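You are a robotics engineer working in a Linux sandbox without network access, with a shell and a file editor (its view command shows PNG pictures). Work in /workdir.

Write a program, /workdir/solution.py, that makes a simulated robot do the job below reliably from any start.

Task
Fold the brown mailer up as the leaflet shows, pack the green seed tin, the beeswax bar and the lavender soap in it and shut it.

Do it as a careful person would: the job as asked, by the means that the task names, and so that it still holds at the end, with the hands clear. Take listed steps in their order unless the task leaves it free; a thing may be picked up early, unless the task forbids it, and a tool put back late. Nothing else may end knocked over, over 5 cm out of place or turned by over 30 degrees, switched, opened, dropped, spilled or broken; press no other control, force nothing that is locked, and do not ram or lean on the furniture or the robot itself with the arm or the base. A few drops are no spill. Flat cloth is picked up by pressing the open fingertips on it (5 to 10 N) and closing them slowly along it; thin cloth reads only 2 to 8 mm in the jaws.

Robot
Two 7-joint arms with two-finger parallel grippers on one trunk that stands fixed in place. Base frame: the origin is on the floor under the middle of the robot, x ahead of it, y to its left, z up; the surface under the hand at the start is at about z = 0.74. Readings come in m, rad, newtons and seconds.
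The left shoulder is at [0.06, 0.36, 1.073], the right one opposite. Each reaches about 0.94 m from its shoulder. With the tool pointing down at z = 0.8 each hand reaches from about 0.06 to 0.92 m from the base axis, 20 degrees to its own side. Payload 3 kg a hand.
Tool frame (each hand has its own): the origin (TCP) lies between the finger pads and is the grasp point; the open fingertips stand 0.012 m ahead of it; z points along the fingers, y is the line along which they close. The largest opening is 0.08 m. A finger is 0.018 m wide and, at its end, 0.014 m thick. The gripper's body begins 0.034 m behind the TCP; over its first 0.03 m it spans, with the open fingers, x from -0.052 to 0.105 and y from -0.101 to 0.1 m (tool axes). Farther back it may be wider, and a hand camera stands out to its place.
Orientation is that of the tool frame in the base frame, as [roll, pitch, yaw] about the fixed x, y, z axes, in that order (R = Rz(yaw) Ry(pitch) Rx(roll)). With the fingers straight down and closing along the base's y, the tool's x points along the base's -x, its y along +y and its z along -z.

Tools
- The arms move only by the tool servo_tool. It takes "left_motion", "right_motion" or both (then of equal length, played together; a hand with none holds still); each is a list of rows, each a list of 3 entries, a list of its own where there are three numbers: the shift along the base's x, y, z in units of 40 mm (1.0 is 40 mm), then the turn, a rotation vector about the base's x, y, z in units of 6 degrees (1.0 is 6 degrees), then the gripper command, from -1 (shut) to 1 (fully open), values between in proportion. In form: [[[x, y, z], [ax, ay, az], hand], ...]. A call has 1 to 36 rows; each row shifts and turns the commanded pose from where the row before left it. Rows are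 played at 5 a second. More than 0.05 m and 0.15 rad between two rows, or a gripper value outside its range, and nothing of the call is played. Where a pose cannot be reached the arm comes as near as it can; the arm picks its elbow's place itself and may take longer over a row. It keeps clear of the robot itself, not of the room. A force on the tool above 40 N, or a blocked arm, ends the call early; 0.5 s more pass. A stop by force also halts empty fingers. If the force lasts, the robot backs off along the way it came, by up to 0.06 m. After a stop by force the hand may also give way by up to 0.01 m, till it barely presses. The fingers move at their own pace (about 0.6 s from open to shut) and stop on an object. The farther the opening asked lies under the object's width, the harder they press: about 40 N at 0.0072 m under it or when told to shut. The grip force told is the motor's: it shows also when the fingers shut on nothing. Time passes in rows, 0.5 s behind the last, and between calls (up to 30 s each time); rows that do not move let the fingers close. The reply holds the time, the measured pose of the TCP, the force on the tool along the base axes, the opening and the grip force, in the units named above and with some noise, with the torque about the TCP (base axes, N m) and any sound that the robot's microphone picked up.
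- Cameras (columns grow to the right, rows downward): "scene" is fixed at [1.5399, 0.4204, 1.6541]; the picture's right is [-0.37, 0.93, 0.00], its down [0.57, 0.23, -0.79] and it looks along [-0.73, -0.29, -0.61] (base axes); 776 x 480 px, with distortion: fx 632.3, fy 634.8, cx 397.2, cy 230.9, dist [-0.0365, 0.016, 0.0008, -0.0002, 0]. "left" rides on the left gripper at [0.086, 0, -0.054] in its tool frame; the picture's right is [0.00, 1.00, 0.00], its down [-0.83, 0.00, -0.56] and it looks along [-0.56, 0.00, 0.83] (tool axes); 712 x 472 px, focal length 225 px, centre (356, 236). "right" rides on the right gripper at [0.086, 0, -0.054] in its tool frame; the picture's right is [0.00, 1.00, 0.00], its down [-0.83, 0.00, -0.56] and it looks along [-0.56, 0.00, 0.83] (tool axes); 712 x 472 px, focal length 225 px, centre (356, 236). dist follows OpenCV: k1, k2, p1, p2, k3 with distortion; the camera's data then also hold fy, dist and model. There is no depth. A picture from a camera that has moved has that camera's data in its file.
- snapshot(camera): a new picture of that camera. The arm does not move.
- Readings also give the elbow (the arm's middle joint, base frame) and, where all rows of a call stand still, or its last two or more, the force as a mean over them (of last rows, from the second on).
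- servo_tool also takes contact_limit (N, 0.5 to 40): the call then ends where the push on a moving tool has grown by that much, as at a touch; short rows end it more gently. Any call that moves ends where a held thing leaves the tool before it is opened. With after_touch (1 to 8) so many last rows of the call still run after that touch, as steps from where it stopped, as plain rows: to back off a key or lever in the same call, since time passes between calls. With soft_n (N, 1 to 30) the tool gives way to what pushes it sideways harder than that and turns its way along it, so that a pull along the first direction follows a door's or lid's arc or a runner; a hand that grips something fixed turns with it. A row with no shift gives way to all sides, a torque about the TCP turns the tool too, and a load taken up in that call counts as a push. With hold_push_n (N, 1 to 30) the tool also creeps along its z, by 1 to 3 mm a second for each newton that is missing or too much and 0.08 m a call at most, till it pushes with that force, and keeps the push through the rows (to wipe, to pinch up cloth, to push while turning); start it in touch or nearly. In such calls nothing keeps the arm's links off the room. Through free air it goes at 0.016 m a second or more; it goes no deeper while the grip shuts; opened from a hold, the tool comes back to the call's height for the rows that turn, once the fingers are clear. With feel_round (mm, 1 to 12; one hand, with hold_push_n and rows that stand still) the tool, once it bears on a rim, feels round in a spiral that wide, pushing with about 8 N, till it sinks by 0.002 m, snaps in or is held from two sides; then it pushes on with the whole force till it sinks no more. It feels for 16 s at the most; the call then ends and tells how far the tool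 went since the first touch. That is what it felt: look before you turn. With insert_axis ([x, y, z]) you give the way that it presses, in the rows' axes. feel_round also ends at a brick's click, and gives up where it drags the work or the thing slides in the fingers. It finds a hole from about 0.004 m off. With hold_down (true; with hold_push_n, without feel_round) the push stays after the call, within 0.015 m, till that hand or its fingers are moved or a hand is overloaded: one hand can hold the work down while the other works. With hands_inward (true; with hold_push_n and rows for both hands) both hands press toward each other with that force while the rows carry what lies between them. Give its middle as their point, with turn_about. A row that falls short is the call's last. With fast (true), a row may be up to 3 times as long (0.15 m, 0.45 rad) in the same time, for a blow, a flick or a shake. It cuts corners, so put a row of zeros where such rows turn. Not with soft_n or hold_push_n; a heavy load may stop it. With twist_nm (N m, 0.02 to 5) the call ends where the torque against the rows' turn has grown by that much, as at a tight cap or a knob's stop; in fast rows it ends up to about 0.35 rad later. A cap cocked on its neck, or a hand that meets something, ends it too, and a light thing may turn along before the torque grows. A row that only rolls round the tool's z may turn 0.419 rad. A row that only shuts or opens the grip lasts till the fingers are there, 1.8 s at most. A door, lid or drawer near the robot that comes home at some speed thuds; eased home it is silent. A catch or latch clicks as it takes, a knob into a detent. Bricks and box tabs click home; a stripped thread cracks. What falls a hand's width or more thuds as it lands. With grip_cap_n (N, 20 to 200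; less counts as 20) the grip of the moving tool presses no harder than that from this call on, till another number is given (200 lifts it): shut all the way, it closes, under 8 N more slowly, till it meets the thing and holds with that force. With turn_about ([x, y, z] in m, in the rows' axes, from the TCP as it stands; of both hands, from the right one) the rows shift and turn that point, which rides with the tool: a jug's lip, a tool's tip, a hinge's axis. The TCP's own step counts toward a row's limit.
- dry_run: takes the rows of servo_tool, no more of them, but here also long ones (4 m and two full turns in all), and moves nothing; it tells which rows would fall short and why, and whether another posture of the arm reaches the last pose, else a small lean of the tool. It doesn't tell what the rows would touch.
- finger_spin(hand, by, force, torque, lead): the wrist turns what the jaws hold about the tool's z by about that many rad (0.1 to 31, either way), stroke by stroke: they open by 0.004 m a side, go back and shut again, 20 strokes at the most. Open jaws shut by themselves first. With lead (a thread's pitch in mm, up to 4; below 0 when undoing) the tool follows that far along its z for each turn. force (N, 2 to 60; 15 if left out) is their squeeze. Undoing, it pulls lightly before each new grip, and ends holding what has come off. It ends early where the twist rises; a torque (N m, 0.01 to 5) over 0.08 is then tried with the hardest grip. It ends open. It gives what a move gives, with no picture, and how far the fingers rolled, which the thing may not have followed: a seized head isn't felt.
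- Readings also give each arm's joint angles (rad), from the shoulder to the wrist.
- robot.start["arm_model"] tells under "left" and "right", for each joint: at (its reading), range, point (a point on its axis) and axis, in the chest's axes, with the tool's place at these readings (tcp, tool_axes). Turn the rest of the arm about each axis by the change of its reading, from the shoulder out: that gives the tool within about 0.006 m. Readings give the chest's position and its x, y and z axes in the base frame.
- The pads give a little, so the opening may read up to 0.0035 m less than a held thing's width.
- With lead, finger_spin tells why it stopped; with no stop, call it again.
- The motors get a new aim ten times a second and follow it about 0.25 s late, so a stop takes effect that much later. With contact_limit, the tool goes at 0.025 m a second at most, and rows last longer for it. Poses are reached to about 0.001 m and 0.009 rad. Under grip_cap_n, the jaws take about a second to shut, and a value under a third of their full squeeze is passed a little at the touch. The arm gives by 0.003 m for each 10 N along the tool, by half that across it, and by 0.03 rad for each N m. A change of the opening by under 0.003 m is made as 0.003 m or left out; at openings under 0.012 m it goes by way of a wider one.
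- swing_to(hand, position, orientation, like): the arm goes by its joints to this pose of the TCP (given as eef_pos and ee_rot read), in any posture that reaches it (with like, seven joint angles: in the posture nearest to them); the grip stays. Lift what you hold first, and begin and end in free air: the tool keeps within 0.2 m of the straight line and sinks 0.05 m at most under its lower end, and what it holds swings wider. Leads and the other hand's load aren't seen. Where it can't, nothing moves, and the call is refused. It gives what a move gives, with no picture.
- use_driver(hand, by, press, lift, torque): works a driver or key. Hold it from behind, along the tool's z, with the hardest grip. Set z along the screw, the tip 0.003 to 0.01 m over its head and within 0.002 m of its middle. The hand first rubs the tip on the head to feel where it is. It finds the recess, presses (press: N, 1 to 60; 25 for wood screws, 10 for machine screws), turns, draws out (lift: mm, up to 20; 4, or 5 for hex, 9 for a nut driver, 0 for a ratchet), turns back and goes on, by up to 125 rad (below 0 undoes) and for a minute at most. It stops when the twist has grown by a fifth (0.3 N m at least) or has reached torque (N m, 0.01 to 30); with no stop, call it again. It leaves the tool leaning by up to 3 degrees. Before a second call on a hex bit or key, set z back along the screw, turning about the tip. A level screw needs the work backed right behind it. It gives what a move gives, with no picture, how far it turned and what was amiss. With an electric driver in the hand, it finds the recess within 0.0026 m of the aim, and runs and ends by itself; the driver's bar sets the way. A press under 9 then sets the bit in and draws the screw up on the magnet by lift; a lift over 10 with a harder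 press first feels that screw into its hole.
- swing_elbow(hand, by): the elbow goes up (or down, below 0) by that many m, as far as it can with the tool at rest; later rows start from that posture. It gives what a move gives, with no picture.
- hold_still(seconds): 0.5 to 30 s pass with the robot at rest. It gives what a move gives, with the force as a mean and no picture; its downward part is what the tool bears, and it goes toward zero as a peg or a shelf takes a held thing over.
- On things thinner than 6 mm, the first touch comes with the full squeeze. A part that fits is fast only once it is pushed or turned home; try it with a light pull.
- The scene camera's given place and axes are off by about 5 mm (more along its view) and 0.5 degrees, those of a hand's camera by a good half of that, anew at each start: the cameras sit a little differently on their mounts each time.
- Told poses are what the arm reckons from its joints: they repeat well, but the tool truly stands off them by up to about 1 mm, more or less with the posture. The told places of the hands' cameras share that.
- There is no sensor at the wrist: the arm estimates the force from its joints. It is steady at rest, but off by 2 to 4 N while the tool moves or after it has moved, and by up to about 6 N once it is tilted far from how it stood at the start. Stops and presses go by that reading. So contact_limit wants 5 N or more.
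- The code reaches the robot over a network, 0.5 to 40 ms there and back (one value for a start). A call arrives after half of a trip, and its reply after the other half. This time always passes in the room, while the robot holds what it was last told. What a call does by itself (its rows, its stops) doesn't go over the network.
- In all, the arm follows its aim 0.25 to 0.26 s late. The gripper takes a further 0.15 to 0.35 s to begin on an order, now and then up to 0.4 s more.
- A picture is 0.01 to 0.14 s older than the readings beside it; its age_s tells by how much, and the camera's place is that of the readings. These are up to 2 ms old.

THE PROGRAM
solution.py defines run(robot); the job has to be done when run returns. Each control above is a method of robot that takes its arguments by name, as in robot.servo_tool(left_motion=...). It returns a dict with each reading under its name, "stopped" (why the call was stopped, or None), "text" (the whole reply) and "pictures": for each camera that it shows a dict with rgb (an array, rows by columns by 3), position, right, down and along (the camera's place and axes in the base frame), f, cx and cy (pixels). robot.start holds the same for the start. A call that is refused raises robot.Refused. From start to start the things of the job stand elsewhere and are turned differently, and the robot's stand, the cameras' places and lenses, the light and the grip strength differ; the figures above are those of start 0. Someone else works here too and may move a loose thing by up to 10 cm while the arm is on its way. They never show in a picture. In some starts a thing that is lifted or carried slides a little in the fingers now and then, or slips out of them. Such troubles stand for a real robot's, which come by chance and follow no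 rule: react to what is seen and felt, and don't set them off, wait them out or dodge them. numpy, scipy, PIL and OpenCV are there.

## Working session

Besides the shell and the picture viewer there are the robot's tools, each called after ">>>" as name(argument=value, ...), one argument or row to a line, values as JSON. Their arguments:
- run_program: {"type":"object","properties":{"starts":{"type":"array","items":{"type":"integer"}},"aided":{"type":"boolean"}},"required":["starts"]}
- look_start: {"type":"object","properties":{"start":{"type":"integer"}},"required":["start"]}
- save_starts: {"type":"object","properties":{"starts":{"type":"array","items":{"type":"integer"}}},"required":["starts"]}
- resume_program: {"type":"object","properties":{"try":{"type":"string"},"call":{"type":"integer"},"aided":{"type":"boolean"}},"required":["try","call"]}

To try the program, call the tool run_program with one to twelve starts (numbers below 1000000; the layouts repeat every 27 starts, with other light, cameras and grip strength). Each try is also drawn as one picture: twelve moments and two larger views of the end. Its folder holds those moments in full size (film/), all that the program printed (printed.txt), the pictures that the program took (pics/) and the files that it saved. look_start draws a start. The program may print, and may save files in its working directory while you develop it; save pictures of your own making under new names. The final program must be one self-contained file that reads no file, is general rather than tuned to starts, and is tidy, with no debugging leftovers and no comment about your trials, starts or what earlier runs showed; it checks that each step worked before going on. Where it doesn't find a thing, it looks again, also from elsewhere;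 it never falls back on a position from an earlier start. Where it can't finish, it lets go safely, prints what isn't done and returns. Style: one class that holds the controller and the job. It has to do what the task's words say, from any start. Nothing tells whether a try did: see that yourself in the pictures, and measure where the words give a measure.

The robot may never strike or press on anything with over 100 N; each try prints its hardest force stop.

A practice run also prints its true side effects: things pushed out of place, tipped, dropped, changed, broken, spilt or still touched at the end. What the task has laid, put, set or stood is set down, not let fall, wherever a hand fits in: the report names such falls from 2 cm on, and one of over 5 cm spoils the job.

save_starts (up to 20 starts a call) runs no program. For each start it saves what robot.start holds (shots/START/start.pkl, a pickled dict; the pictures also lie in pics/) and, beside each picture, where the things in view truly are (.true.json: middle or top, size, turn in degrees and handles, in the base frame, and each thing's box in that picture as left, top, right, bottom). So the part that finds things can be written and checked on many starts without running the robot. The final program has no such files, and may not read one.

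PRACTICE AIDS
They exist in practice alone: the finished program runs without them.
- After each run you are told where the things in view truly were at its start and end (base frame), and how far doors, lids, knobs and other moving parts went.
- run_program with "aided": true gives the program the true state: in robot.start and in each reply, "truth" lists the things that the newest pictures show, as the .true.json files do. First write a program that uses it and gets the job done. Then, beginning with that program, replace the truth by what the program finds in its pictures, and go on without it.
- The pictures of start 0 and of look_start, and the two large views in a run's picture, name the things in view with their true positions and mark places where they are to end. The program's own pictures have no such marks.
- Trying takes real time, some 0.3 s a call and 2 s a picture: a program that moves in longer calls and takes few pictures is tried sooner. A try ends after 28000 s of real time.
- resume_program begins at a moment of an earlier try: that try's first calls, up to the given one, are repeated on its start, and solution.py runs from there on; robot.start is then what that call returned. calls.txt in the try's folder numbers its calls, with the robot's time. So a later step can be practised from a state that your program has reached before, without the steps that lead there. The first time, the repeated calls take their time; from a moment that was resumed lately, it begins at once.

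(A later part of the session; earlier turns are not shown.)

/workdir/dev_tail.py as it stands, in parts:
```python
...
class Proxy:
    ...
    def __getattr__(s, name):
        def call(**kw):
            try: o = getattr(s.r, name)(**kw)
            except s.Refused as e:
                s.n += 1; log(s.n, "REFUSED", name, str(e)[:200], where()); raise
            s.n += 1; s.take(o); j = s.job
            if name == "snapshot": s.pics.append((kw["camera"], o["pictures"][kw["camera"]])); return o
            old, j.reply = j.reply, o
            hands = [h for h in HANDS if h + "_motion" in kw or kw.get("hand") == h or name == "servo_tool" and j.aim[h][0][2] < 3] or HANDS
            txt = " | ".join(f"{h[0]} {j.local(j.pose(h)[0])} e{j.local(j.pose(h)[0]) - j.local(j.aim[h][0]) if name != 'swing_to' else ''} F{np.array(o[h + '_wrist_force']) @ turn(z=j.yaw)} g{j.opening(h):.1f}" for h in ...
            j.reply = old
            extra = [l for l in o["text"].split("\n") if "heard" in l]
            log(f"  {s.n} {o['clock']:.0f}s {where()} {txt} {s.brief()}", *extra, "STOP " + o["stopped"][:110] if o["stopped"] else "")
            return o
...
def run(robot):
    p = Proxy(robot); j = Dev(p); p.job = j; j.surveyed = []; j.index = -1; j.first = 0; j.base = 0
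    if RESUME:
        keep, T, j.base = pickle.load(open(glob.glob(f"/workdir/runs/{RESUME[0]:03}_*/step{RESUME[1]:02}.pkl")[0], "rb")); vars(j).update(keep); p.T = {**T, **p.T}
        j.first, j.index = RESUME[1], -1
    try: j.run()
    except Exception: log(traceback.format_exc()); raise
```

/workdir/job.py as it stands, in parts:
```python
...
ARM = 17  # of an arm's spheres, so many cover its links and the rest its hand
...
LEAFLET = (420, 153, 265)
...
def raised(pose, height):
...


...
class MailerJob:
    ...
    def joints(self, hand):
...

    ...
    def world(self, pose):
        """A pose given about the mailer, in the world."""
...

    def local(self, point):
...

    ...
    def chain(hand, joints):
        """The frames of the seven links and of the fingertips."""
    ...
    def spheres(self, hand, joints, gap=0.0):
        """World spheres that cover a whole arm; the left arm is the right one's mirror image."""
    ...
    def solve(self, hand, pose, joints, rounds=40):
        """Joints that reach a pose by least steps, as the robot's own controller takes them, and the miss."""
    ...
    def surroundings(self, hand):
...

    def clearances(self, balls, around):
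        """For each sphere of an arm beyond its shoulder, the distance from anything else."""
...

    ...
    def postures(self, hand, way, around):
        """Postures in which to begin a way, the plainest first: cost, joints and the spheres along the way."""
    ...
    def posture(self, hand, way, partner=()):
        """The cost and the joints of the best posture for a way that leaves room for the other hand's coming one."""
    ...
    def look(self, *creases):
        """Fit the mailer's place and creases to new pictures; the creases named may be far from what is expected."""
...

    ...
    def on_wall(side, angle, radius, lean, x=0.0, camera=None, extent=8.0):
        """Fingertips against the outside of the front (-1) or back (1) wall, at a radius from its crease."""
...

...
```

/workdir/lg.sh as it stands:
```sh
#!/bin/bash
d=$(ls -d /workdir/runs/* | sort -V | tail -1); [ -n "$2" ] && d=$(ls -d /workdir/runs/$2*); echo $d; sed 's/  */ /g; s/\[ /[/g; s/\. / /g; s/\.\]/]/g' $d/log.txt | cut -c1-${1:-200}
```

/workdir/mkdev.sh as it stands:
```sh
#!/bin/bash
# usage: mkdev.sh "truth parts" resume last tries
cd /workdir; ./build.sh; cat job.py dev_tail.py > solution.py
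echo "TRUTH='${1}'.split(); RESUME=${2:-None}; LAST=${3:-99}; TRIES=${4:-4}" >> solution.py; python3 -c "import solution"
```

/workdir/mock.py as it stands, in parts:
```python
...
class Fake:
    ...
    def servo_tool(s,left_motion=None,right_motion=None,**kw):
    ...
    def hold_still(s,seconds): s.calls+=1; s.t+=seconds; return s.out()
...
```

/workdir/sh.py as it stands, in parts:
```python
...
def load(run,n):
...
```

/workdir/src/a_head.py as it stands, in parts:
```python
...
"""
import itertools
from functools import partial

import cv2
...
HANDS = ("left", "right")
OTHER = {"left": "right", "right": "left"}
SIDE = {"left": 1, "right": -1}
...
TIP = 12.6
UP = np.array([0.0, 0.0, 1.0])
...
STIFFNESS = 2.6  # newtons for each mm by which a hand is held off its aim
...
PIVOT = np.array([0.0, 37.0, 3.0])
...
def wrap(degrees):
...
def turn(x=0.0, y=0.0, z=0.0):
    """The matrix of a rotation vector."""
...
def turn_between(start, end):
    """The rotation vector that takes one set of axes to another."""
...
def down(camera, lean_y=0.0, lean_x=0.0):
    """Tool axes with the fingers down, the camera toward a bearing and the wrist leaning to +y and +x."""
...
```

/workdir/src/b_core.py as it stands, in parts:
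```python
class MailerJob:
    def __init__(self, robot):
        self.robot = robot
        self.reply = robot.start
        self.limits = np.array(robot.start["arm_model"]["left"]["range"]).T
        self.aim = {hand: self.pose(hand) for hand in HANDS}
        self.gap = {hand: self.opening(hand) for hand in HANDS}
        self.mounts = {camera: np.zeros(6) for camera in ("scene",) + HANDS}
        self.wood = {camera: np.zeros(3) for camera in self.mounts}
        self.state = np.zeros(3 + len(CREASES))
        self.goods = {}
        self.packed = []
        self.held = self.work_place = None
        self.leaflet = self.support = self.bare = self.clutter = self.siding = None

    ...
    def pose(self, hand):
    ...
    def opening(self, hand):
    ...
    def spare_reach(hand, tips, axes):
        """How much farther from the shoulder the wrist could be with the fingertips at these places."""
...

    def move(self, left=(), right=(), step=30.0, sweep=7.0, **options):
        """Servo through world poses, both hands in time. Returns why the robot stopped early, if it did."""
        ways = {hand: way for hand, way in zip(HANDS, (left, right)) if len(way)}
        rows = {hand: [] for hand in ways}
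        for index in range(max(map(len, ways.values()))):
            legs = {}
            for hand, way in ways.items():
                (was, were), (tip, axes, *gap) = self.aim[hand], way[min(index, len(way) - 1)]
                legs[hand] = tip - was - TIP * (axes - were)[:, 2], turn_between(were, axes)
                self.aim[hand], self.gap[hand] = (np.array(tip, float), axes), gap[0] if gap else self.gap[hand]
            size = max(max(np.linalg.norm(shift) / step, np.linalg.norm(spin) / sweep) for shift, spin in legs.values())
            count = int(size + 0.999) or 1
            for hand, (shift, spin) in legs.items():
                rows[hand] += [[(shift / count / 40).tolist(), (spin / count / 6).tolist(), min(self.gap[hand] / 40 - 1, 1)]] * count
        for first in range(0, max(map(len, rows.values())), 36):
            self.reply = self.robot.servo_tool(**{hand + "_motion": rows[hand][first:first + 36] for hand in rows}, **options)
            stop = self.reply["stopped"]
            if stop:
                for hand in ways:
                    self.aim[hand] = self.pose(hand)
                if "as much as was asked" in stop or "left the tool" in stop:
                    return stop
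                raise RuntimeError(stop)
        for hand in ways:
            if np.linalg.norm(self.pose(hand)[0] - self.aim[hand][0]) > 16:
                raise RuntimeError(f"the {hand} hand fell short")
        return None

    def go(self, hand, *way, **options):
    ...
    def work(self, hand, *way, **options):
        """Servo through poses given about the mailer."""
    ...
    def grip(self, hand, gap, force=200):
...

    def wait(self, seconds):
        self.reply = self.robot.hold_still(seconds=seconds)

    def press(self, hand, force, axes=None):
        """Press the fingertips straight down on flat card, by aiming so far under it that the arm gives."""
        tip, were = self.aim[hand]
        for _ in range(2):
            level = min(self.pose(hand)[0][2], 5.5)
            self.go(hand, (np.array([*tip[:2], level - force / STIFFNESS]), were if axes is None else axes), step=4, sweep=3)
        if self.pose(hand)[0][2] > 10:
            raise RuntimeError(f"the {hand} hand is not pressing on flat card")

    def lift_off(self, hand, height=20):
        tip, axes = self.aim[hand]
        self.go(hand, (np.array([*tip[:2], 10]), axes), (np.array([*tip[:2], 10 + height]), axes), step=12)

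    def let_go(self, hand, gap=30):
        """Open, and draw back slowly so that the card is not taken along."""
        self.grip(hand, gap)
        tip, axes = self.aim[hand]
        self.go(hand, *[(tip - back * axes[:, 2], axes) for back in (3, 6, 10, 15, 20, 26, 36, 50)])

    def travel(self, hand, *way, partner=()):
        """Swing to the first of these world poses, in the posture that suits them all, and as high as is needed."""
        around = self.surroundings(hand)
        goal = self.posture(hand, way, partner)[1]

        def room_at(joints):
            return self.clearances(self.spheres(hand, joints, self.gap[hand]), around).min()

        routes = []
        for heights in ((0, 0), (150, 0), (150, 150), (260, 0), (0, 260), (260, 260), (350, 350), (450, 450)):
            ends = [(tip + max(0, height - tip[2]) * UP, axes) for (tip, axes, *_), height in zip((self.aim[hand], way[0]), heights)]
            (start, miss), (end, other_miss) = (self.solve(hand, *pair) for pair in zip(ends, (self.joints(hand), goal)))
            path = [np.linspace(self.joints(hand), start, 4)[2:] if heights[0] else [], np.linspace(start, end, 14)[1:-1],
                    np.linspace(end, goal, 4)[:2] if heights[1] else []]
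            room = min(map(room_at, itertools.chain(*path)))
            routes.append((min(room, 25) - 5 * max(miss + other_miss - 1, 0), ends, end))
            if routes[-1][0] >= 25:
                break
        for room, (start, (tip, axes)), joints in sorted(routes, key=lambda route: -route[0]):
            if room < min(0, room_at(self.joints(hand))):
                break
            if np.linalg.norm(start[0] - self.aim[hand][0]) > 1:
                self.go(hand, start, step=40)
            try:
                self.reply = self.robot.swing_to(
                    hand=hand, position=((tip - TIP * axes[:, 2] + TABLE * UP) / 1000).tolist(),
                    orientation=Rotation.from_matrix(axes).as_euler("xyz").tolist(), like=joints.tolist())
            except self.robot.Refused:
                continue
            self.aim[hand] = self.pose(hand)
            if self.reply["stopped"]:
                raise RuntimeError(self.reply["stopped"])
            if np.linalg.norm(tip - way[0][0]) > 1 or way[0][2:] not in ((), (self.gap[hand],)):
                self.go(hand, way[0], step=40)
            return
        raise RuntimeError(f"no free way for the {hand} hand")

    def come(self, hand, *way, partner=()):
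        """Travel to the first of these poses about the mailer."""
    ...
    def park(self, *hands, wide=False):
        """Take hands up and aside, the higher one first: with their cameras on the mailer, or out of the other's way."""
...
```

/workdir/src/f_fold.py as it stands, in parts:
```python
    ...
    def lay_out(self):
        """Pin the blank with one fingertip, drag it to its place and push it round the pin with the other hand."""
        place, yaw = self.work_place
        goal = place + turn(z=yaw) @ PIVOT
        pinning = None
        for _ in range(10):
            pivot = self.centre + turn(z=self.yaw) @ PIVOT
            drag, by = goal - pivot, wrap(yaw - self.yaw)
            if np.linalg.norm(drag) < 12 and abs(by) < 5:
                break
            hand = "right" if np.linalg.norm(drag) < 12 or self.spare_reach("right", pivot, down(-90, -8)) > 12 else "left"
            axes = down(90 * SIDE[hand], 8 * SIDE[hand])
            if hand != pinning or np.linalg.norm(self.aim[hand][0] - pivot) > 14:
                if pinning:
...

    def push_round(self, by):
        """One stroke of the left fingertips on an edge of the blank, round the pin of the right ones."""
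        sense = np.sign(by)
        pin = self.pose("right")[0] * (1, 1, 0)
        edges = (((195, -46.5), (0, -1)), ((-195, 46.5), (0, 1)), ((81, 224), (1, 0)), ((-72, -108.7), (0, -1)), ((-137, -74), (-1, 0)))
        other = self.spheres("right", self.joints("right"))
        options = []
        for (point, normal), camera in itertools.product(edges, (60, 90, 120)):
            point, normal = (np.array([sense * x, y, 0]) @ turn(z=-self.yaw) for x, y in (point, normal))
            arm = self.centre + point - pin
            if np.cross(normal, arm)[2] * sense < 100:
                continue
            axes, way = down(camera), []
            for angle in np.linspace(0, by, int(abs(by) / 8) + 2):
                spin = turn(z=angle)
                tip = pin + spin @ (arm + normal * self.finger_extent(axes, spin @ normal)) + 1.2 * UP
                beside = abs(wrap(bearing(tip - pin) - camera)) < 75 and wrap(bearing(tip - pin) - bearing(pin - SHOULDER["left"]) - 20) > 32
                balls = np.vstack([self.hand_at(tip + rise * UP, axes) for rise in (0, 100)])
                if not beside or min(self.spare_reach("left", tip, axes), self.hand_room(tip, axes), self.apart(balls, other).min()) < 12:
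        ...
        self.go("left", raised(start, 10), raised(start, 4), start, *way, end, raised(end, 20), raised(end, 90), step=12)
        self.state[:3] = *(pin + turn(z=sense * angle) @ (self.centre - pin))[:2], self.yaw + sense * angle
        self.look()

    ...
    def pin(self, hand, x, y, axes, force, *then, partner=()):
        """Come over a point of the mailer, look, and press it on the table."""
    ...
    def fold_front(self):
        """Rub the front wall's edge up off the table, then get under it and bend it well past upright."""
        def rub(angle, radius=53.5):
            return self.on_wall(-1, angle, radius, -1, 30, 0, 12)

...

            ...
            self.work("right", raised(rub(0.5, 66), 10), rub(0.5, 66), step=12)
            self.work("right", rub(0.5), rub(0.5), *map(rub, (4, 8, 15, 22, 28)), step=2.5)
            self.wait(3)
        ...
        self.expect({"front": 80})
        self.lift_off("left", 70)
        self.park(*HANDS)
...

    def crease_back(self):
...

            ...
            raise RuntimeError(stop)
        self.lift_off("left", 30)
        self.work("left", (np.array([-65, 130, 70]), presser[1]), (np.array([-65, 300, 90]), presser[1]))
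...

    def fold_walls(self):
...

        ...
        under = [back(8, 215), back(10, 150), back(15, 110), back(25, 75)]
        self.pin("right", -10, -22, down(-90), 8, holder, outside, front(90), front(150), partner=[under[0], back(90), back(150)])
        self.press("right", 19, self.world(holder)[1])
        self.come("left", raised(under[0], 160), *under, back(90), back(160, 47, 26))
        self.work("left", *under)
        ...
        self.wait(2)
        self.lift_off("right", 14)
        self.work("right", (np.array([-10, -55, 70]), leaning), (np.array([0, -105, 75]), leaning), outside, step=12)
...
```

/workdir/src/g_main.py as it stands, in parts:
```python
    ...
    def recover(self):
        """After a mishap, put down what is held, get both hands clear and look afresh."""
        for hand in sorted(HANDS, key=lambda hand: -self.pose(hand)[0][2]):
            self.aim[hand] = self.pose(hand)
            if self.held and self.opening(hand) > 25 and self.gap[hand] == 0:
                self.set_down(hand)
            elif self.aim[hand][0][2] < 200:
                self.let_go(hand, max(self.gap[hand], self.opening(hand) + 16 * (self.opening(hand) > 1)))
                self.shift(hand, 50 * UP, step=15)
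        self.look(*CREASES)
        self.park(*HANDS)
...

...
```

```bash
cd /workdir
python3 - <<'E'
p='src/b_core.py'; s=open(p).read()
a=s.index('    def move('); b=s.index('    def go(')
s=s[:a]+'''    def move(self, left=(), right=(), step=30.0, sweep=7.0, retries=2, **options):
        """Servo through world poses, both hands in time. Returns why the robot stopped early, if it did."""
        ways = {hand: way for hand, way in zip(HANDS, (left, right)) if len(way)}
        rows, heading = {hand: [] for hand in ways}, []
        for index in range(max(map(len, ways.values()))):
            legs = {}
            for hand, way in ways.items():
                (was, were), (tip, axes, *gap) = self.aim[hand], way[min(index, len(way) - 1)]
                legs[hand] = tip - was - TIP * (axes - were)[:, 2], turn_between(were, axes)
                self.aim[hand], self.gap[hand] = (np.array(tip, float), axes), gap[0] if gap else self.gap[hand]
            size = max(max(np.linalg.norm(shift) / step, np.linalg.norm(spin) / sweep) for shift, spin in legs.values())
            count = int(size + 0.999) or 1
            heading += [index] * count
            for hand, (shift, spin) in legs.items():
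                rows[hand] += [[(shift / count / 40).tolist(), (spin / count / 6).tolist(), min(self.gap[hand] / 40 - 1, 1)]] * count
        for first in range(0, len(heading), 36):
            self.reply = self.robot.servo_tool(**{hand + "_motion": rows[hand][first:first + 36] for hand in rows}, **options)
            stop, aims = self.reply["stopped"], dict(self.aim)
            if not stop:
                continue
            touched = "as much as was asked" in stop or "left the tool" in stop
            self.aim.update({hand: self.pose(hand) for hand in (ways if touched else HANDS)})
            if touched:
                return stop
            snagged = re.search(rf"row (\\d+) \\({self.pressing} hand\\)", stop)
            if not snagged or not retries:
                raise RuntimeError(stop)
            if self.pressing not in ways:
                self.go(self.pressing, aims[self.pressing], step=4, retries=0)
            index = heading[min(first + int(snagged[1]), len(heading)) - 1]
            return self.move(left[index:] or left[-1:], right[index:] or right[-1:], step, sweep, retries - 1, **options)
        for hand in ways:
            if np.linalg.norm(self.pose(hand)[0] - self.aim[hand][0]) > 16:
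                raise RuntimeError(f"the {hand} hand fell short")
        return None

'''+s[b:]
a=s.index('    def wait('); b=s.index('    def travel(')
s=s[:a]+'''    def wait(self, seconds):
        self.reply = self.robot.hold_still(seconds=seconds)
        if self.reply["stopped"]:
            raise RuntimeError(self.reply["stopped"])

    def press(self, hand, force, axes=None):
        """Press the fingertips straight down on flat card, by aiming so far under it that the arm gives."""
        tip, were = self.aim[hand]
        self.pressing = hand
        for _ in range(2):
            level = min(self.pose(hand)[0][2], 5.5)
            self.go(hand, (np.array([*tip[:2], level - force / STIFFNESS]), were if axes is None else axes), step=4, sweep=3)
        if self.pose(hand)[0][2] > 10:
            raise RuntimeError(f"the {hand} hand is not pressing on flat card")

    def lift_off(self, height):
        """Raise the hand that presses on the card."""
        tip, axes = self.aim[self.pressing]
        self.go(self.pressing, (np.array([*tip[:2], 10]), axes), (np.array([*tip[:2], 10 + height]), axes), step=12)
        self.pressing = None

    def let_go(self, hand, gap=30, back=50):
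        """Open and draw back; shutting the jaws there tells whether the card has clung to a finger."""
        tip, axes = self.aim[hand]
        for _ in range(4):
            self.grip(hand, gap)
            self.go(hand, *[(tip - distance * axes[:, 2], axes) for distance in (4, 10, 18, 28, back)], step=16)
            self.grip(hand, 0, 20)
            if self.opening(hand) < 1.2:
                return
            self.go(hand, (tip, axes), step=8, contact_limit=8)
        raise RuntimeError(f"the card clings to the {hand} hand")

'''+s[b:]
s=s.replace("self.held = self.work_place = None","self.held = self.pressing = self.work_place = None")
s=s.replace('''            self.aim[hand] = self.pose(hand)
            if self.reply["stopped"]:
                raise RuntimeError(self.reply["stopped"])
''','''            if self.reply["stopped"]:
                raise RuntimeError(self.reply["stopped"])
            self.aim[hand] = self.pose(hand)
''')
open(p,'w').write(s)
p='src/a_head.py'; s=open(p).read()
s=s.replace("import itertools\n","import itertools\nimport re\n")
open(p,'w').write(s)

p='src/f_fold.py'; s=open(p).read()
a=s.index('        pinning = None\n'); b=s.index('    def push_round(')
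s=s[:a]+'''        for _ in range(24):
            pivot = self.centre + turn(z=self.yaw) @ PIVOT
            drag, by = goal - pivot, wrap(yaw - self.yaw)
            there = np.linalg.norm(drag) < 16
            if there and abs(by) < 5:
                break
            hand = "right" if there or self.spare_reach("right", pivot, down(-90, -8)) > 12 else "left"
            axes = down(90 * SIDE[hand], 8 * SIDE[hand])
            if hand != self.pressing or np.linalg.norm(self.aim[hand][0] - pivot) > 32:
                if self.pressing:
                    self.lift_off(40)
                if self.aim[hand][0][2] > 60 or np.linalg.norm(self.aim[hand][0] - pivot) > 120:
                    self.park(OTHER[hand])
                    pushes = [(goal + 200 * turn(z=angle)[:, 0], down(90)) for angle in (130, 80, 30) if hand == "right"]
                    self.travel(hand, (pivot + 70 * UP, axes, 0), (pivot, axes), (goal, axes), partner=pushes)
                    self.look()
                pivot = self.centre + turn(z=self.yaw) @ PIVOT
                self.go(hand, (pivot + 30 * UP, axes), (pivot + 6 * UP, axes), step=15)
                self.press(hand, 9)
            elif there:
                self.push_round(1.1 * by)
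            else:
                self.go(hand, (self.aim[hand][0] + drag * (1.15, 1.15, 0), axes), step=6)
                self.state[:2] += drag[:2]
                self.look()
        if self.pressing:
            self.lift_off(50)
        self.park(*HANDS)
        self.look()

'''+s[b:]
s=s.replace('''        edges = (((195, -46.5), (0, -1)), ((-195, 46.5), (0, 1)), ((81, 224), (1, 0)), ((-72, -108.7), (0, -1)), ((-137, -74), (-1, 0)))
''','''        edges = (((188, -47), (0, -1), 70), ((-188, 47), (0, 1), 70), ((81, 224), (1, 0), 45),
                 ((-72, -108.7), (0, -1), 60), ((-137, -74), (-1, 0), 40))
''')
s=s.replace('''for (point, normal), camera in itertools.product(edges''','''for (point, normal, most), camera in itertools.product(edges''')
s=s.replace('''np.linspace(0, by, int(abs(by) / 8) + 2):''','''np.linspace(0, np.clip(by, -most, most), int(min(abs(by), most) / 8) + 2):''')
s=s.replace('''        self.state[:3] = *(pin + turn(z=sense * angle) @ (self.centre - pin))[:2], self.yaw + sense * angle
''','''        by = 0.9 * sense * angle
        self.state[:3] = *(pin + turn(z=by) @ (self.centre - pin) - angle / 3.5 * turn(z=by / 2) @ normal)[:2], self.yaw + by
''')
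s=s.replace('def rub(angle, radius=53.5)','def rub(angle, radius=55)')
s=s.replace('self.lift_off("left", 70)','self.lift_off(70)').replace('self.lift_off("left", 30)','self.lift_off(25)').replace('self.lift_off("right", 14)','self.lift_off(14)')
s=s.replace('''            self.work("right", rub(0.5), rub(0.5), *map(rub, (4, 8, 15, 22, 28)), step=2.5)''','''            self.work("right", rub(0.5), rub(0.5), *map(rub, (4, 8, 15, 22)), rub(28, 54), step=2.5)''')
s=s.replace('''self.pin("right", -10, -22, down(-90), 8, holder,''','''self.pin("right", -10, -22, down(-90), 12, holder,''')
open(p,'w').write(s)
p='src/g_main.py'; s=open(p).read()
s=s.replace('''        for hand in sorted(HANDS, key=lambda hand: -self.pose(hand)[0][2]):
            self.aim[hand] = self.pose(hand)
''','''        if self.reply["stopped"]:
            self.aim = {hand: self.pose(hand) for hand in HANDS}
        self.pressing = None
        for hand in sorted(HANDS, key=lambda hand: -self.pose(hand)[0][2]):
''')
s=s.replace('''                self.let_go(hand, max(self.gap[hand], self.opening(hand) + 16 * (self.opening(hand) > 1)))
                self.shift(hand, 50 * UP, step=15)
''','''                self.let_go(hand, max(self.gap[hand], self.opening(hand) + 16 * (self.opening(hand) > 1)), 80)
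                self.shift(hand, 30 * UP, step=15)
''')
open(p,'w').write(s)
p='dev_tail.py'; s=open(p).read()
s=s.replace('''name == "servo_tool" and j.aim[h][0][2] < 3]''','''name == "servo_tool" and j.pressing == h and o["stopped"]]''')
s=s.replace('''vars(j).update(keep); p.T = {**T, **p.T}
        j.first, j.index = RESUME[1], -1''','''vars(j).update(keep); p.T = {**T, **p.T}
        j.first, j.index = RESUME[1], -1; j.pressing = None; j.look()''')
open(p,'w').write(s)
E
grep -n "lift_off" src/*.py | cut -c1-100; ./mkdev.sh "calib goods track" None 99 2
```

```text
src/b_core.py:286:    def lift_off(self, height):
src/f_fold.py:162:                    self.lift_off(40)
src/f_fold.py:178:            self.lift_off(50)
src/f_fold.py:254:        self.lift_off(70)
src/f_fold.py:274:        self.lift_off(25)
src/f_fold.py:302:        self.lift_off(14)
```

>>> run_program(
  starts=[14],
  aided=true,
)

```text
start 14: the program ran to its end; ended at 321 s after 224 calls; force stops 2, the hardest at 63 N; side effects: none; picture: runs/068_start14/film.png
truly, at the start (base frame, m): brown mailer middle [0.621, -0.043, 0.742], turned 172.0 degrees; green seed tin middle [0.871, 0.072, 0.748], turned 52.0 degrees; brown mailer inside top [0.621, -0.047, 0.743], turned 172.0 degrees; beeswax bar middle [0.893, -0.077, 0.748], turned 81.0 degrees; lavender soap middle [0.347, -0.061, 0.749], turned -107.0 degrees; mailer leaflet middle [0.632, -0.403, 0.873], turned 174.0 degrees; brown mailer front wall middle [0.633, 0.037, 0.742], turned to 0.0 degrees (shut 90.0, open 0.0); brown mailer right front ear middle [0.522, 0.052, 0.742], turned to -0.0 degrees (shut 90.0, open 0.0); brown mailer tuck flap middle [0.587, -0.275, 0.742], turned to -0.0 degrees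 (shut 90.0, open 0.0); brown mailer right lid wing middle [0.496, -0.186, 0.742], turned to 0.0 degrees (shut 90.0, open 0.0); brown mailer left front ear middle [0.744, 0.019, 0.742], turned to -0.0 degrees (shut 90.0, open 0.0); brown mailer lid middle [0.598, -0.201, 0.742], turned to 0.0 degrees (shut 90.0, open 0.0); brown mailer right back ear middle [0.499, -0.105, 0.741], turned to 0.0 degrees (shut 90.0, open 0.0); brown mailer back wall middle [0.61, -0.123, 0.741], turned to 0.0 degrees (shut 90.0, open 0.0); brown mailer left lid wing middle [0.7, -0.216, 0.742], turned to 0.0 degrees (shut 90.0, open 0.0); brown mailer right outer wall middle [0.5, -0.025, 0.742], turned to -0.0 degrees (shut 90.0, open 0.0)
truly, at the end (base frame, m): brown mailer middle [0.555, -0.051, 0.741], turned 9.0 degrees; green seed tin middle [0.317, 0.13, 0.748], turned -129.0 degrees; brown mailer inside top [0.555, -0.047, 0.743], turned 9.0 degrees; beeswax bar middle [0.297, -0.109, 0.748], turned 81.0 degrees; lavender soap middle [0.347, -0.185, 0.749], turned -107.0 degrees; brown mailer tuck flap middle [0.529, 0.116, 0.882], turned to 1.4 degrees (shut 90.0, open 0.0); brown mailer lid middle [0.536, 0.069, 0.824], turned to 1.0 degrees (shut 90.0, open 0.0); brown mailer left lid wing middle [0.435, 0.053, 0.824], turned to 0.3 degrees (shut 90.0, open 0.0); brown mailer right lid wing middle [0.638, 0.085, 0.824], turned to 0.1 degrees (shut 90.0, open 0.0); mailer leaflet middle [0.632, -0.403, 0.873], turned 174.0 degrees; brown mailer left front ear middle [0.455, -0.141, 0.759], turned to 0.0 degrees (shut 90.0, open 0.0); brown mailer back wall middle [0.544, 0.018, 0.764], turned to 49.2 degrees (shut 90.0, open 0.0); brown mailer front wall middle [0.567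, -0.124, 0.759], turned to 38.5 degrees (shut 90.0, open 0.0); brown mailer left back ear middle [0.433, 0.0, 0.763], turned to 0.5 degrees (shut 90.0, open 0.0); brown mailer right back ear middle [0.655, 0.035, 0.762], turned to 0.1 degrees (shut 90.0, open 0.0); brown mailer left outer wall middle [0.434, -0.07, 0.742], turned to 0.1 degrees (shut 90.0, open 0.0)
truly, parts that move: brown mailer front wall turns from 90 (shut) to 0 (open) degrees: 0 at the start, 0 to 132.1 on the way, 38.5 at the end; brown mailer right front ear turns from 90 (shut) to 0 (open) degrees: -0 at the start, -0 to 0.1 on the way, 0.1 at the end; brown mailer tuck flap turns from 90 (shut) to 0 (open) degrees: -0 at the start, -0.5 to 1.4 on the way, 1.4 at the end; brown mailer right lid wing turns from 90 (shut) to 0 (open) degrees: 0 at the start, 0 to 0.1 on the way, 0.1 at the end; brown mailer left front ear turns from 90 (shut) to 0 (open) degrees: -0 at the start, -0 to -0 on the way, 0 at the end; brown mailer lid turns from 90 (shut) to 0 (open) degrees: 0 at the start, 0 to 1.2 on the way, 1 at the end; brown mailer right back ear turns from 90 (shut) to 0 (open) degrees: 0 at the start, 0 to 0.1 on the way, 0.1 at the end; brown mailer back wall turns from 90 (shut) to 0 (open) degrees: 0 at the start, 0 to 93 on the way, 49.2 at the end
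standing both walls up: stopped (right hand): the force on the tool passed its limit at 63 N (the readings are from after the stop); the commanded pose is now the measured one
standing both walls up: stopped (right hand): the force on the tool passed its limit at 42 N (the readings are from after the stop); the commanded pose is now the measured one
Not done: standing both walls up, folding the ears in, folding the ears in, locking a side wall, locking a side wall, folding a wing, folding a wing, folding the tuck flap, packing the lavender soap, packing the green seed tin, packing the beeswax bar, shutting the lid
```

```bash
cd /workdir; ./lg.sh 200 | grep "^==\|^--\|TROUBLE\|STOP\|REFUSED\|heard\|PACKED" | sed 's/ est .*//'
```

```text
== step 0 finding the things at call 0
-- finding the things: x=621 y=-43 yaw=172
== ok finding the things tries 1 real 15s
== step 1 making room at call 9
 21 30s set_down:827<clear_table:850 r [250.1 180.6 6.6] e[-0.1 -0.1 2.6] F[-0.3 -0.9 0.1] g39.3 STOP stopped in row 4 (right hand): the force on the tool changed by as much as was asked; the commande
 36 58s set_down:827<clear_table:850 l [329.3 -129.7 10.6] e[-0.5 -0.5 3.6] F[1.5 0.6 2 ] g60.4 STOP stopped in row 4 (left hand): the force on the tool changed by as much as was asked; the commanded 
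 53 84s set_down:827<clear_table:850 r [315.9 112.2 9.6] e[1.7 -0 2.6] F[-1.1 0 -0.1] g65.5 STOP stopped in row 4 (right hand): the force on the tool changed by as much as was asked; the commanded pos
-- making room: x=621 y=-43 yaw=172
== ok making room tries 1 real 79s
== step 2 laying the blank out at call 56
-- laying the blank out: x=551 y=-50 yaw=2
== ok laying the blank out tries 1 real 137s
== step 3 raising the front wall at call 117
-- raising the front wall: fw=77 x=552 y=-47 yaw=4
== ok raising the front wall tries 1 real 71s
== step 4 creasing the back wall at call 143
-- creasing the back wall: fw=39 bw=47 x=551 y=-39 yaw=6
== ok creasing the back wall tries 1 real 88s
== step 5 standing both walls up at call 172
 182 280s travel:469<fold_walls:1201 l [-49.5 181.7 148.8] e F[2.4 5.3 -3.3] g0.0 bw=52 y=-44 STOP stopped (right hand): the force on the tool passed its limit at 63 N (the readings are from after the
TROUBLE RuntimeError('stopped (right hand): the force on the tool passed its limit at 63 N (the readings are from after the stop); the commanded pose is now the measured one') travel:475<come:484<fold
-- standing both walls up: fw=39 bw=52 x=552 y=-44 yaw=7
 208 307s travel:469<fold_walls:1201 l [-37.3 194 130.9] e F[-1.2 3.8 0 ] g0.0 x=554 y=-49 STOP stopped (right hand): the force on the tool passed its limit at 42 N (the readings are from after the st
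TROUBLE RuntimeError('stopped (right hand): the force on the tool passed its limit at 42 N (the readings are from after the stop); the commanded pose is now the measured one') travel:475<come:484<fold
-- standing both walls up: fw=38 bw=50 x=554 y=-49 yaw=8
== FAILED standing both walls up tries 3 real 67s
```

```bash
cd /workdir && ./lg.sh 170 | sed -n '/== step 5/,$p' | head -12; ls runs/068*/d0*; cat > off.py <<'E'
"""offline job from a dump"""
import pickle, glob, numpy as np, cv2, types
from job import *
np.set_printoptions(precision=1, suppress=True, linewidth=200)
def job_at(run, step, n=None, start=None):
    d = glob.glob(f'/workdir/runs/{run:03}_*')[0]
    st = pickle.load(open(f'/workdir/shots/{int(d.split("start")[1]) % 27}/start.pkl', 'rb'))
    j = MailerJob(types.SimpleNamespace(start=st, Refused=KeyError))
    keep, T, _ = pickle.load(open(f'{d}/step{step:02}.pkl', 'rb')); vars(j).update(keep)
    if n is not None:
        u = pickle.load(open(glob.glob(f'{d}/d{n:04}_*.pkl')[0], 'rb')); j.reply = u['reply']; j.state = u['true']; j.dump = u
        j.aim = {h: j.pose(h) for h in HANDS}; j.gap = {h: j.opening(h) for h in HANDS}
    return j
E
python3 - <<'E'
from off import *
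import glob
n=[int(f.split('/')[-1][1:5]) for f in sorted(glob.glob('runs/068*/d0*'))]; n=[k for k in n if 172<k<182][-1]
j=job_at(68,5,n); print(n,j.joints('left').round(2).tolist(), j.local(j.pose('left')[0]))
back=lambda a,r=47,l=42: j.on_wall(1,a,r,l)
under = [back(8, 215), back(10, 150), back(15, 110), back(25, 75)]
way=[j.world(p) for p in (raised(under[0],160),*under,back(90),back(160,47,26))]
c,g=j.posture('left',way); print(c,g.round(2).tolist())
for q in np.linspace(j.joints('left'),g,9): print(j.local(j.chain('left',q)[7,:3,3]), j.clearances(j.spheres('left',q),j.surroundings('left')).min().round())
E
```

```text
== step 5 standing both walls up at call 172
 173 270s travel:469<pin:1125<fold_walls:1199 r [-10.3 -21.6 91.2] e F[-0.3 -0.3 -0.5] g0.0 
 176 LOOK look:716<pin:1126<fold_walls:1199 moved [0 -2.8 2 ]
 177 272s pin:1127<fold_walls:1199 r [-9.3 -22.6 11 ] e[0.7 -0.6 0 ] F[-1.7 0.5 2.5] g0.0 
 178 273s press:423<pin:1128<fold_walls:1199 r [-9.5 -22.3 2.3] e[0.5 -0.3 1.4] F[-2.3 0.1 6.3] g0.0 
 179 274s press:423<pin:1128<fold_walls:1199 r [-9.3 -22.3 2.2] e[0.7 -0.3 4.5] F[-5.9 -1.8 14.8] g0.0 
 180 276s press:423<fold_walls:1200 r [-9 -21.9 5.1] e[1 0.1 10.2] F[-8.4 3.8 25.1] g0.0 
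 181 277s press:423<fold_walls:1200 r [-9 -21.9 5.1] e[1 0.1 7.3] F[-6.1 4.4 18.6] g0.0 
 182 280s travel:469<fold_walls:1201 l [-49.5 181.7 148.8] e F[2.4 5.3 -3.3] g0.0 bw=52 y=-44 STOP stopped (right hand): the force on the tool passed its limit at 63 N (t
TROUBLE RuntimeError('stopped (right hand): the force on the tool passed its limit at 63 N (the readings are from after the stop); the commanded pose is now the measured 
-- standing both walls up: fw=39 bw=52 x=552 y=-44 yaw=7 est [551 -39 5.7 38.8 46.6 0.5 -0.5 0.1 0.1 0.1 -0.1 0.1 0.1 0 0.5 0.2 -0 0 0.3]
 183 281s grip:410<let_go:437<recover:1495 l [-50 180.3 149 ] e[-0.5 -1.4 0.3] F[-0.8 1.6 -0.2] g0.0 y=-47 
runs/068_start14/d0013_good.pkl
runs/068_start14/d0015_good.pkl
runs/068_start14/d0017_good.pkl
runs/068_start14/d0024_good.pkl
runs/068_start14/d0027_good.pkl
runs/068_start14/d0029_good.pkl
runs/068_start14/d0031_good.pkl
runs/068_start14/d0039_good.pkl
runs/068_start14/d0043_good.pkl
runs/068_start14/d0045_good.pkl
runs/068_start14/d0047_good.pkl
runs/068_start14/d0056_good.pkl
runs/068_start14/d0062_look.pkl
runs/068_start14/d0069_look.pkl
runs/068_start14/d0075_look.pkl
runs/068_start14/d0080_look.pkl
runs/068_start14/d0088_look.pkl
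runs/068_start14/d0094_look.pkl
runs/068_start14/d0098_look.pkl
runs/068_start14/d0104_look.pkl
runs/068_start14/d0111_look.pkl
runs/068_start14/d0117_look.pkl
runs/068_start14/d0121_look.pkl
runs/068_start14/d0128_look.pkl
runs/068_start14/d0143_look.pkl
runs/068_start14/d0147_look.pkl
runs/068_start14/d0155_look.pkl
runs/068_start14/d0172_look.pkl
runs/068_start14/d0176_look.pkl
runs/068_start14/d0193_look.pkl
runs/068_start14/d0198_look.pkl
runs/068_start14/d0202_look.pkl
runs/068_start14/d0219_look.pkl
runs/068_start14/d0224_look.pkl
176 [0.26, -0.22, 0.12, 2.36, 0.03, 1.0, -0.86] [-35.4 226.5 299.5]
288.54155115663883 [-1.49, 0.79, 1.49, 2.57, -0.12, 0.45, -1.41]
[-35.6 226.6 299.6] 132.0
[-27.  251.4 234.1] 92.0
[-29.6 273.  174. ] 70.0
[-40.1 286.  125. ] 43.0
[-51.9 287.6  92.4] 42.0
[-57.4 279.5  80.4] 44.0
[-50.9 267.7  91.6] 44.0
[-30.5 261.5 126.7] 62.0
[ -0.1 270.7 184.5] 78.0
```

```bash
cd /workdir && python3 - <<'E'
from off import *
j=job_at(68,5,176); print(j.state[:5], j.joints('right').round(2).tolist(), j.leaflet)
back=lambda a,r=47,l=42: j.on_wall(1,a,r,l)
under = [back(8, 215), back(10, 150), back(15, 110), back(25, 75)]
way=[j.world(p) for p in (raised(under[0],160),*under,back(90),back(160,47,26))]
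q,_=j.solve('right',j.world((np.array([-10,-22,5.]),down(-90,-22))),j.joints('right')); j.reply=dict(j.reply); j.reply['right_joint angles']=q
around=j.surroundings('left')
for c,q,sh in j.postures('left',way,around):
    qq=q; free=[];ms=[]
    for p in way:
        qq,m=j.solve('left',p,qq,15); free.append(np.abs(qq-j.limits).min(0).min()); ms.append(m)
    cl=np.array([j.clearances(b[:ARM],around) for b in sh])
    print(round(c),q.round(2).tolist(),'free',np.round(free,2).min(),'miss',np.round(max(ms)),'room',cl.min(1).round().tolist(),cl.min(0).argmin()+2)
print(j.limits)
E
```

```text
[551.  -39.    5.7  38.8  46.6] [0.55, 0.42, 0.01, 2.15, -0.02, 0.57, -1.07] (array([ 644., -306.,    0.]), 174)
917 [-0.01, 0.03, 0.09, 2.48, 1.09, 0.83, -2.24] free 0.56 miss 0.0 room [227.0, 121.0, 73.0, 47.0, 32.0, 33.0, -45.0] 14
696 [-1.28, 0.14, 1.37, 2.49, 0.97, 0.73, -2.17] free 0.54 miss 0.0 room [226.0, 121.0, 73.0, 52.0, 27.0, 22.0, -33.0] 14
926 [0.54, 0.04, -0.46, 2.48, 1.11, 0.85, -2.25] free 0.56 miss 0.0 room [227.0, 121.0, 73.0, 47.0, 31.0, 33.0, -45.0] 14
289 [-1.49, 0.79, 1.49, 2.57, -0.12, 0.45, -1.41] free 0.47 miss 0.0 room [200.0, 134.0, 81.0, 54.0, 37.0, -2.0, 8.0] 15
928 [0.2, 0.03, -0.12, 2.48, 1.1, 0.84, -2.25] free 0.56 miss 0.0 room [227.0, 121.0, 73.0, 47.0, 32.0, 33.0, -46.0] 14
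872 [-0.48, 0.04, 0.56, 2.48, 1.08, 0.82, -2.23] free 0.56 miss 0.0 room [227.0, 121.0, 73.0, 46.0, 30.0, 31.0, -42.0] 14
959 [0.99, 0.06, -0.91, 2.47, 1.13, 0.87, -2.26] free 0.56 miss 0.0 room [227.0, 121.0, 73.0, 46.0, 31.0, 32.0, -43.0] 14
739 [-1.33, 0.19, 1.42, 2.5, 0.92, 0.69, -2.14] free 0.54 miss 0.0 room [225.0, 121.0, 73.0, 51.0, 27.0, 24.0, -35.0] 14
1654 [-0.85, 0.72, 0.93, 1.93, -2.86, -0.58, 1.4] free 0.0 miss 43.0 room [204.0, 66.0, 65.0, 69.0, 46.0, 0.0, 1.0] 15
1682 [-0.8, 0.68, 0.85, 1.94, -2.77, -0.58, 1.31] free 0.0 miss 44.0 room [205.0, 66.0, 65.0, 69.0, 46.0, 0.0, 1.0] 15
1660 [-0.85, 0.72, 0.93, 1.93, -2.86, -0.58, 1.4] free 0.0 miss 43.0 room [204.0, 66.0, 65.0, 69.0, 46.0, 0.0, 1.0] 15
737 [-1.54, 1.34, 1.47, 2.49, -0.98, 0.74, -0.82] free 0.31 miss 0.0 room [151.0, 99.0, 87.0, 86.0, 65.0, 12.0, -34.0] 15
[[-2.9 -1.7 -2.9  0.1 -2.9 -0.6 -3.6]
 [ 2.9  1.7  2.9  3.   2.9  3.1  2.1]]
```

```bash
cd /workdir
python3 - <<'E'
p='src/b_core.py'; s=open(p).read()
s=s.replace('''            room = min(map(room_at, itertools.chain(*path)))
''','''            room = min(map(room_at, itertools.chain(*path)))
            tips, line = np.array([self.chain(hand, joints)[7, :3, 3] for joints in path[1]]), np.linspace(ends[0][0], ends[1][0], 20)
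            if tips[:, 2].min() < line[:, 2].min() - 35 or np.linalg.norm(tips[:, None] - line, axis=2).min(1).max() > 180:
                room = min(room, line[:, 2].min() - 50 - LEAFLET[2])  # the robot will find a way of its own
''')
open(p,'w').write(s)
p='src/f_fold.py'; s=open(p).read()
s=s.replace('''self.come("left", raised(under[0], 160), *under, back(90), back(160, 47, 26))''','''self.come("left", raised(under[0], 160), *under, back(90))''')
open(p,'w').write(s)
E
./mkdev.sh "calib goods track" "(68,5)" 99 2
cat > sm.sh <<'E'
#!/bin/bash
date; ./lg.sh 220 $1 | grep "^/\|^==\|^--\|TROUBLE\|STOP\|REFUSED\|heard\|PACKED" | grep -v "set_down.*as was asked" | sed 's/ est .*//; s/(the readings.*//; s/; the command.*//'
E
chmod +x sm.sh
```

```text
(no output)
```

>>> resume_program(
  try="068_start14",
  call=172,
  aided=true,
)

```text
start 14: the program ran to its end; ended at 997 s after 422 calls; force stops 0; side effects: none; picture: runs/069_start14/film.png
truly, at the start (base frame, m): brown mailer middle [0.621, -0.043, 0.742], turned 172.0 degrees; green seed tin middle [0.871, 0.072, 0.748], turned 52.0 degrees; brown mailer inside top [0.621, -0.047, 0.743], turned 172.0 degrees; beeswax bar middle [0.893, -0.077, 0.748], turned 81.0 degrees; lavender soap middle [0.347, -0.061, 0.749], turned -107.0 degrees; mailer leaflet middle [0.632, -0.403, 0.873], turned 174.0 degrees; brown mailer front wall middle [0.633, 0.037, 0.742], turned to 0.0 degrees (shut 90.0, open 0.0); brown mailer right front ear middle [0.522, 0.052, 0.742], turned to -0.0 degrees (shut 90.0, open 0.0); brown mailer tuck flap middle [0.587, -0.275, 0.742], turned to -0.0 degrees (shut 90.0, open 0.0); brown mailer right lid wing middle [0.496, -0.186, 0.742],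 turned to 0.0 degrees (shut 90.0, open 0.0); brown mailer left front ear middle [0.744, 0.019, 0.742], turned to -0.0 degrees (shut 90.0, open 0.0); brown mailer lid middle [0.598, -0.201, 0.742], turned to 0.0 degrees (shut 90.0, open 0.0); brown mailer right back ear middle [0.499, -0.105, 0.741], turned to 0.0 degrees (shut 90.0, open 0.0); brown mailer back wall middle [0.61, -0.123, 0.741], turned to 0.0 degrees (shut 90.0, open 0.0); brown mailer left lid wing middle [0.7, -0.216, 0.742], turned to 0.0 degrees (shut 90.0, open 0.0); brown mailer right outer wall middle [0.5, -0.025, 0.742], turned to -0.0 degrees (shut 90.0, open 0.0)
truly, at the end (base frame, m): brown mailer middle [0.559, 0.047, 0.741], turned 0.0 degrees; brown mailer back wall middle [0.559, 0.098, 0.771], turned to 90.6 degrees (shut 90.0, open 0.0); mailer leaflet middle [0.632, -0.403, 0.873], turned 174.0 degrees; brown mailer front wall middle [0.559, -0.005, 0.77], turned to 89.4 degrees (shut 90.0, open 0.0); brown mailer left wall top middle [0.469, 0.046, 0.8], turned to 89.9 degrees (shut 90.0, open 0.0); brown mailer tuck flap middle [0.559, -0.002, 0.77], turned to 88.0 degrees (shut 90.0, open 0.0); brown mailer lid middle [0.559, 0.048, 0.798], turned to 91.5 degrees (shut 90.0, open 0.0); brown mailer left inner wall middle [0.473, 0.046, 0.771], turned to 89.4 degrees (shut 90.0, open 0.0); brown mailer left outer wall middle [0.466, 0.046, 0.771], turned to 89.5 degrees (shut 90.0, open 0.0); brown mailer right wall top middle [0.649, 0.047, 0.8], turned to 89.1 degrees (shut 90.0, open 0.0); brown mailer right lid wing middle [0.64, 0.049, 0.777], turned to 93.7 degrees (shut 90.0, open 0.0); brown mailer right inner wall middle [0.646, 0.047, 0.771], turned to 90.2 degrees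 (shut 90.0, open 0.0); brown mailer right outer wall middle [0.653, 0.047, 0.771], turned to 89.5 degrees (shut 90.0, open 0.0)
truly, parts that move: brown mailer front wall turns from 90 (shut) to 0 (open) degrees: 0 at the start, 0 to 140.4 on the way, 89.4 at the end; brown mailer right front ear turns from 90 (shut) to 0 (open) degrees: -0 at the start, -8.3 to 162.2 on the way, 89.4 at the end; brown mailer tuck flap turns from 90 (shut) to 0 (open) degrees: -0 at the start, -0.5 to 120.1 on the way, 88 at the end; brown mailer right lid wing turns from 90 (shut) to 0 (open) degrees: 0 at the start, -1.1 to 157.5 on the way, 93.7 at the end; brown mailer left front ear turns from 90 (shut) to 0 (open) degrees: -0 at the start, -8.3 to 162.1 on the way, 89.4 at the end; brown mailer lid turns from 90 (shut) to 0 (open) degrees: 0 at the start, -48.1 to 91.5 on the way, 91.5 at the end; brown mailer right back ear turns from 90 (shut) to 0 (open) degrees: 0 at the start, -40.7 to 164.9 on the way, 89.5 at the end; brown mailer back wall turns from 90 (shut) to 0 (open) degrees: 0 at the start, 0 to 151.3 on the way, 90.6 at the end
The mailer is folded, packed and shut.
```

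```bash
cd /workdir && ./sm.sh
```

```text
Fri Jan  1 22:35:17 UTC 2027
/workdir/runs/069_start14
== step 5 standing both walls up at call 175
-- standing both walls up: fw=84 bw=87 lid=-21 rbe=-20 lbe=-20 x=550 y=-28 yaw=6
== ok standing both walls up tries 1 real 95s
== step 6 folding the ears in at call 202
-- folding the ears in: fw=84 bw=70 lid=-21 rfe=97 rbe=98 lbe=-20 x=613 y=49 yaw=-87
== ok folding the ears in tries 1 real 232s
== step 7 folding the ears in at call 249
-- folding the ears in: fw=84 bw=70 lid=-21 rfe=97 rbe=98 lfe=97 lbe=98 x=615 y=46 yaw=-90
== ok folding the ears in tries 1 real 170s
== step 8 locking a side wall at call 279
 150 578s insist:1348<roll_side:1331 l [-90.3 0.5 18.1] e[0.2 0.5 9.1] F[-2.8 -4.7 20 ] g9.5 bw=88 lwt=84 liw=97 heard: click 
-- locking a side wall: fw=88 bw=88 lid=-22 rfe=97 rbe=98 lfe=89 lbe=89 low=90 lwt=91 liw=88 x=614 y=43 yaw=-93
== ok locking a side wall tries 1 real 286s
== step 9 locking a side wall at call 336
 198 651s insist:1348<roll_side:1331 r [90.3 0.5 18.9] e[-0.2 0.5 9.9] F[2.7 -7.8 20.6] g9.5 rwt=82 riw=98 heard: click 
-- locking a side wall: fw=89 bw=89 lid=-22 rfe=90 rbe=90 row=90 rwt=91 riw=88 lfe=89 lbe=89 low=90 lwt=91 liw=88 x=614 y=43 yaw=-92
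== ok locking a side wall tries 1 real 162s
== step 10 folding a wing at call 384
-- folding a wing: fw=90 bw=89 lid=-22 rfe=90 rbe=90 row=90 rwt=91 riw=88 rlw=94 lfe=90 lbe=90 low=90 lwt=90 liw=89 x=614 y=42 yaw=-92
== ok folding a wing tries 1 real 70s
== step 11 folding a wing at call 412
-- folding a wing: fw=90 bw=89 lid=-22 rfe=90 rbe=90 row=90 rwt=90 riw=89 rlw=94 lfe=90 lbe=90 low=90 lwt=90 liw=89 llw=95 x=614 y=43 yaw=-92
== ok folding a wing tries 1 real 78s
== step 12 folding the tuck flap at call 442
-- folding the tuck flap: fw=90 bw=90 lid=-23 tf=51 rfe=89 rbe=90 row=90 rwt=89 riw=90 rlw=94 lfe=90 lbe=90 low=90 lwt=90 liw=89 llw=95 x=613 y=44 yaw=-92
== ok folding the tuck flap tries 1 real 90s
== step 13 packing the lavender soap at call 472
 PACKED ['lavender soap'] [-48.6 0.6 12 ] 90 t0
-- packing the lavender soap: fw=90 bw=90 lid=-23 tf=50 rfe=89 rbe=90 row=90 rwt=89 riw=90 rlw=94 lfe=90 lbe=90 low=90 lwt=90 liw=89 llw=95 x=613 y=44 yaw=-92
== ok packing the lavender soap tries 1 real 45s
== step 14 packing the green seed tin at call 500
 PACKED ['lavender soap', 'green seed tin'] [-48.6 0.6 12 ] 90 t0 [45.4 -0.3 11 ] -90 t0
-- packing the green seed tin: fw=90 bw=90 lid=-23 tf=50 rfe=89 rbe=90 row=90 rwt=89 riw=90 rlw=94 lfe=90 lbe=90 low=90 lwt=90 liw=89 llw=95 x=613 y=44 yaw=-92
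== ok packing the green seed tin tries 1 real 29s
== step 15 packing the beeswax bar at call 524
 PACKED ['lavender soap', 'green seed tin', 'beeswax bar'] [-48.6 0.6 12 ] 90 t0 [45.4 -0.3 11 ] -90 t0 [-3.6 -0.9 11 ] -90 t0
-- packing the beeswax bar: fw=90 bw=90 lid=-23 tf=50 rfe=89 rbe=90 row=90 rwt=89 riw=90 rlw=94 lfe=90 lbe=90 low=90 lwt=90 liw=89 llw=95 x=613 y=44 yaw=-92
== ok packing the beeswax bar tries 1 real 32s
== step 16 shutting the lid at call 545
-- shutting the lid: fw=89 bw=91 lid=92 tf=88 rfe=89 rbe=90 row=90 rwt=89 riw=90 rlw=94 lfe=89 lbe=89 low=90 lwt=90 liw=89 llw=95 x=559 y=47
== ok shutting the lid tries 1 real 103s
```

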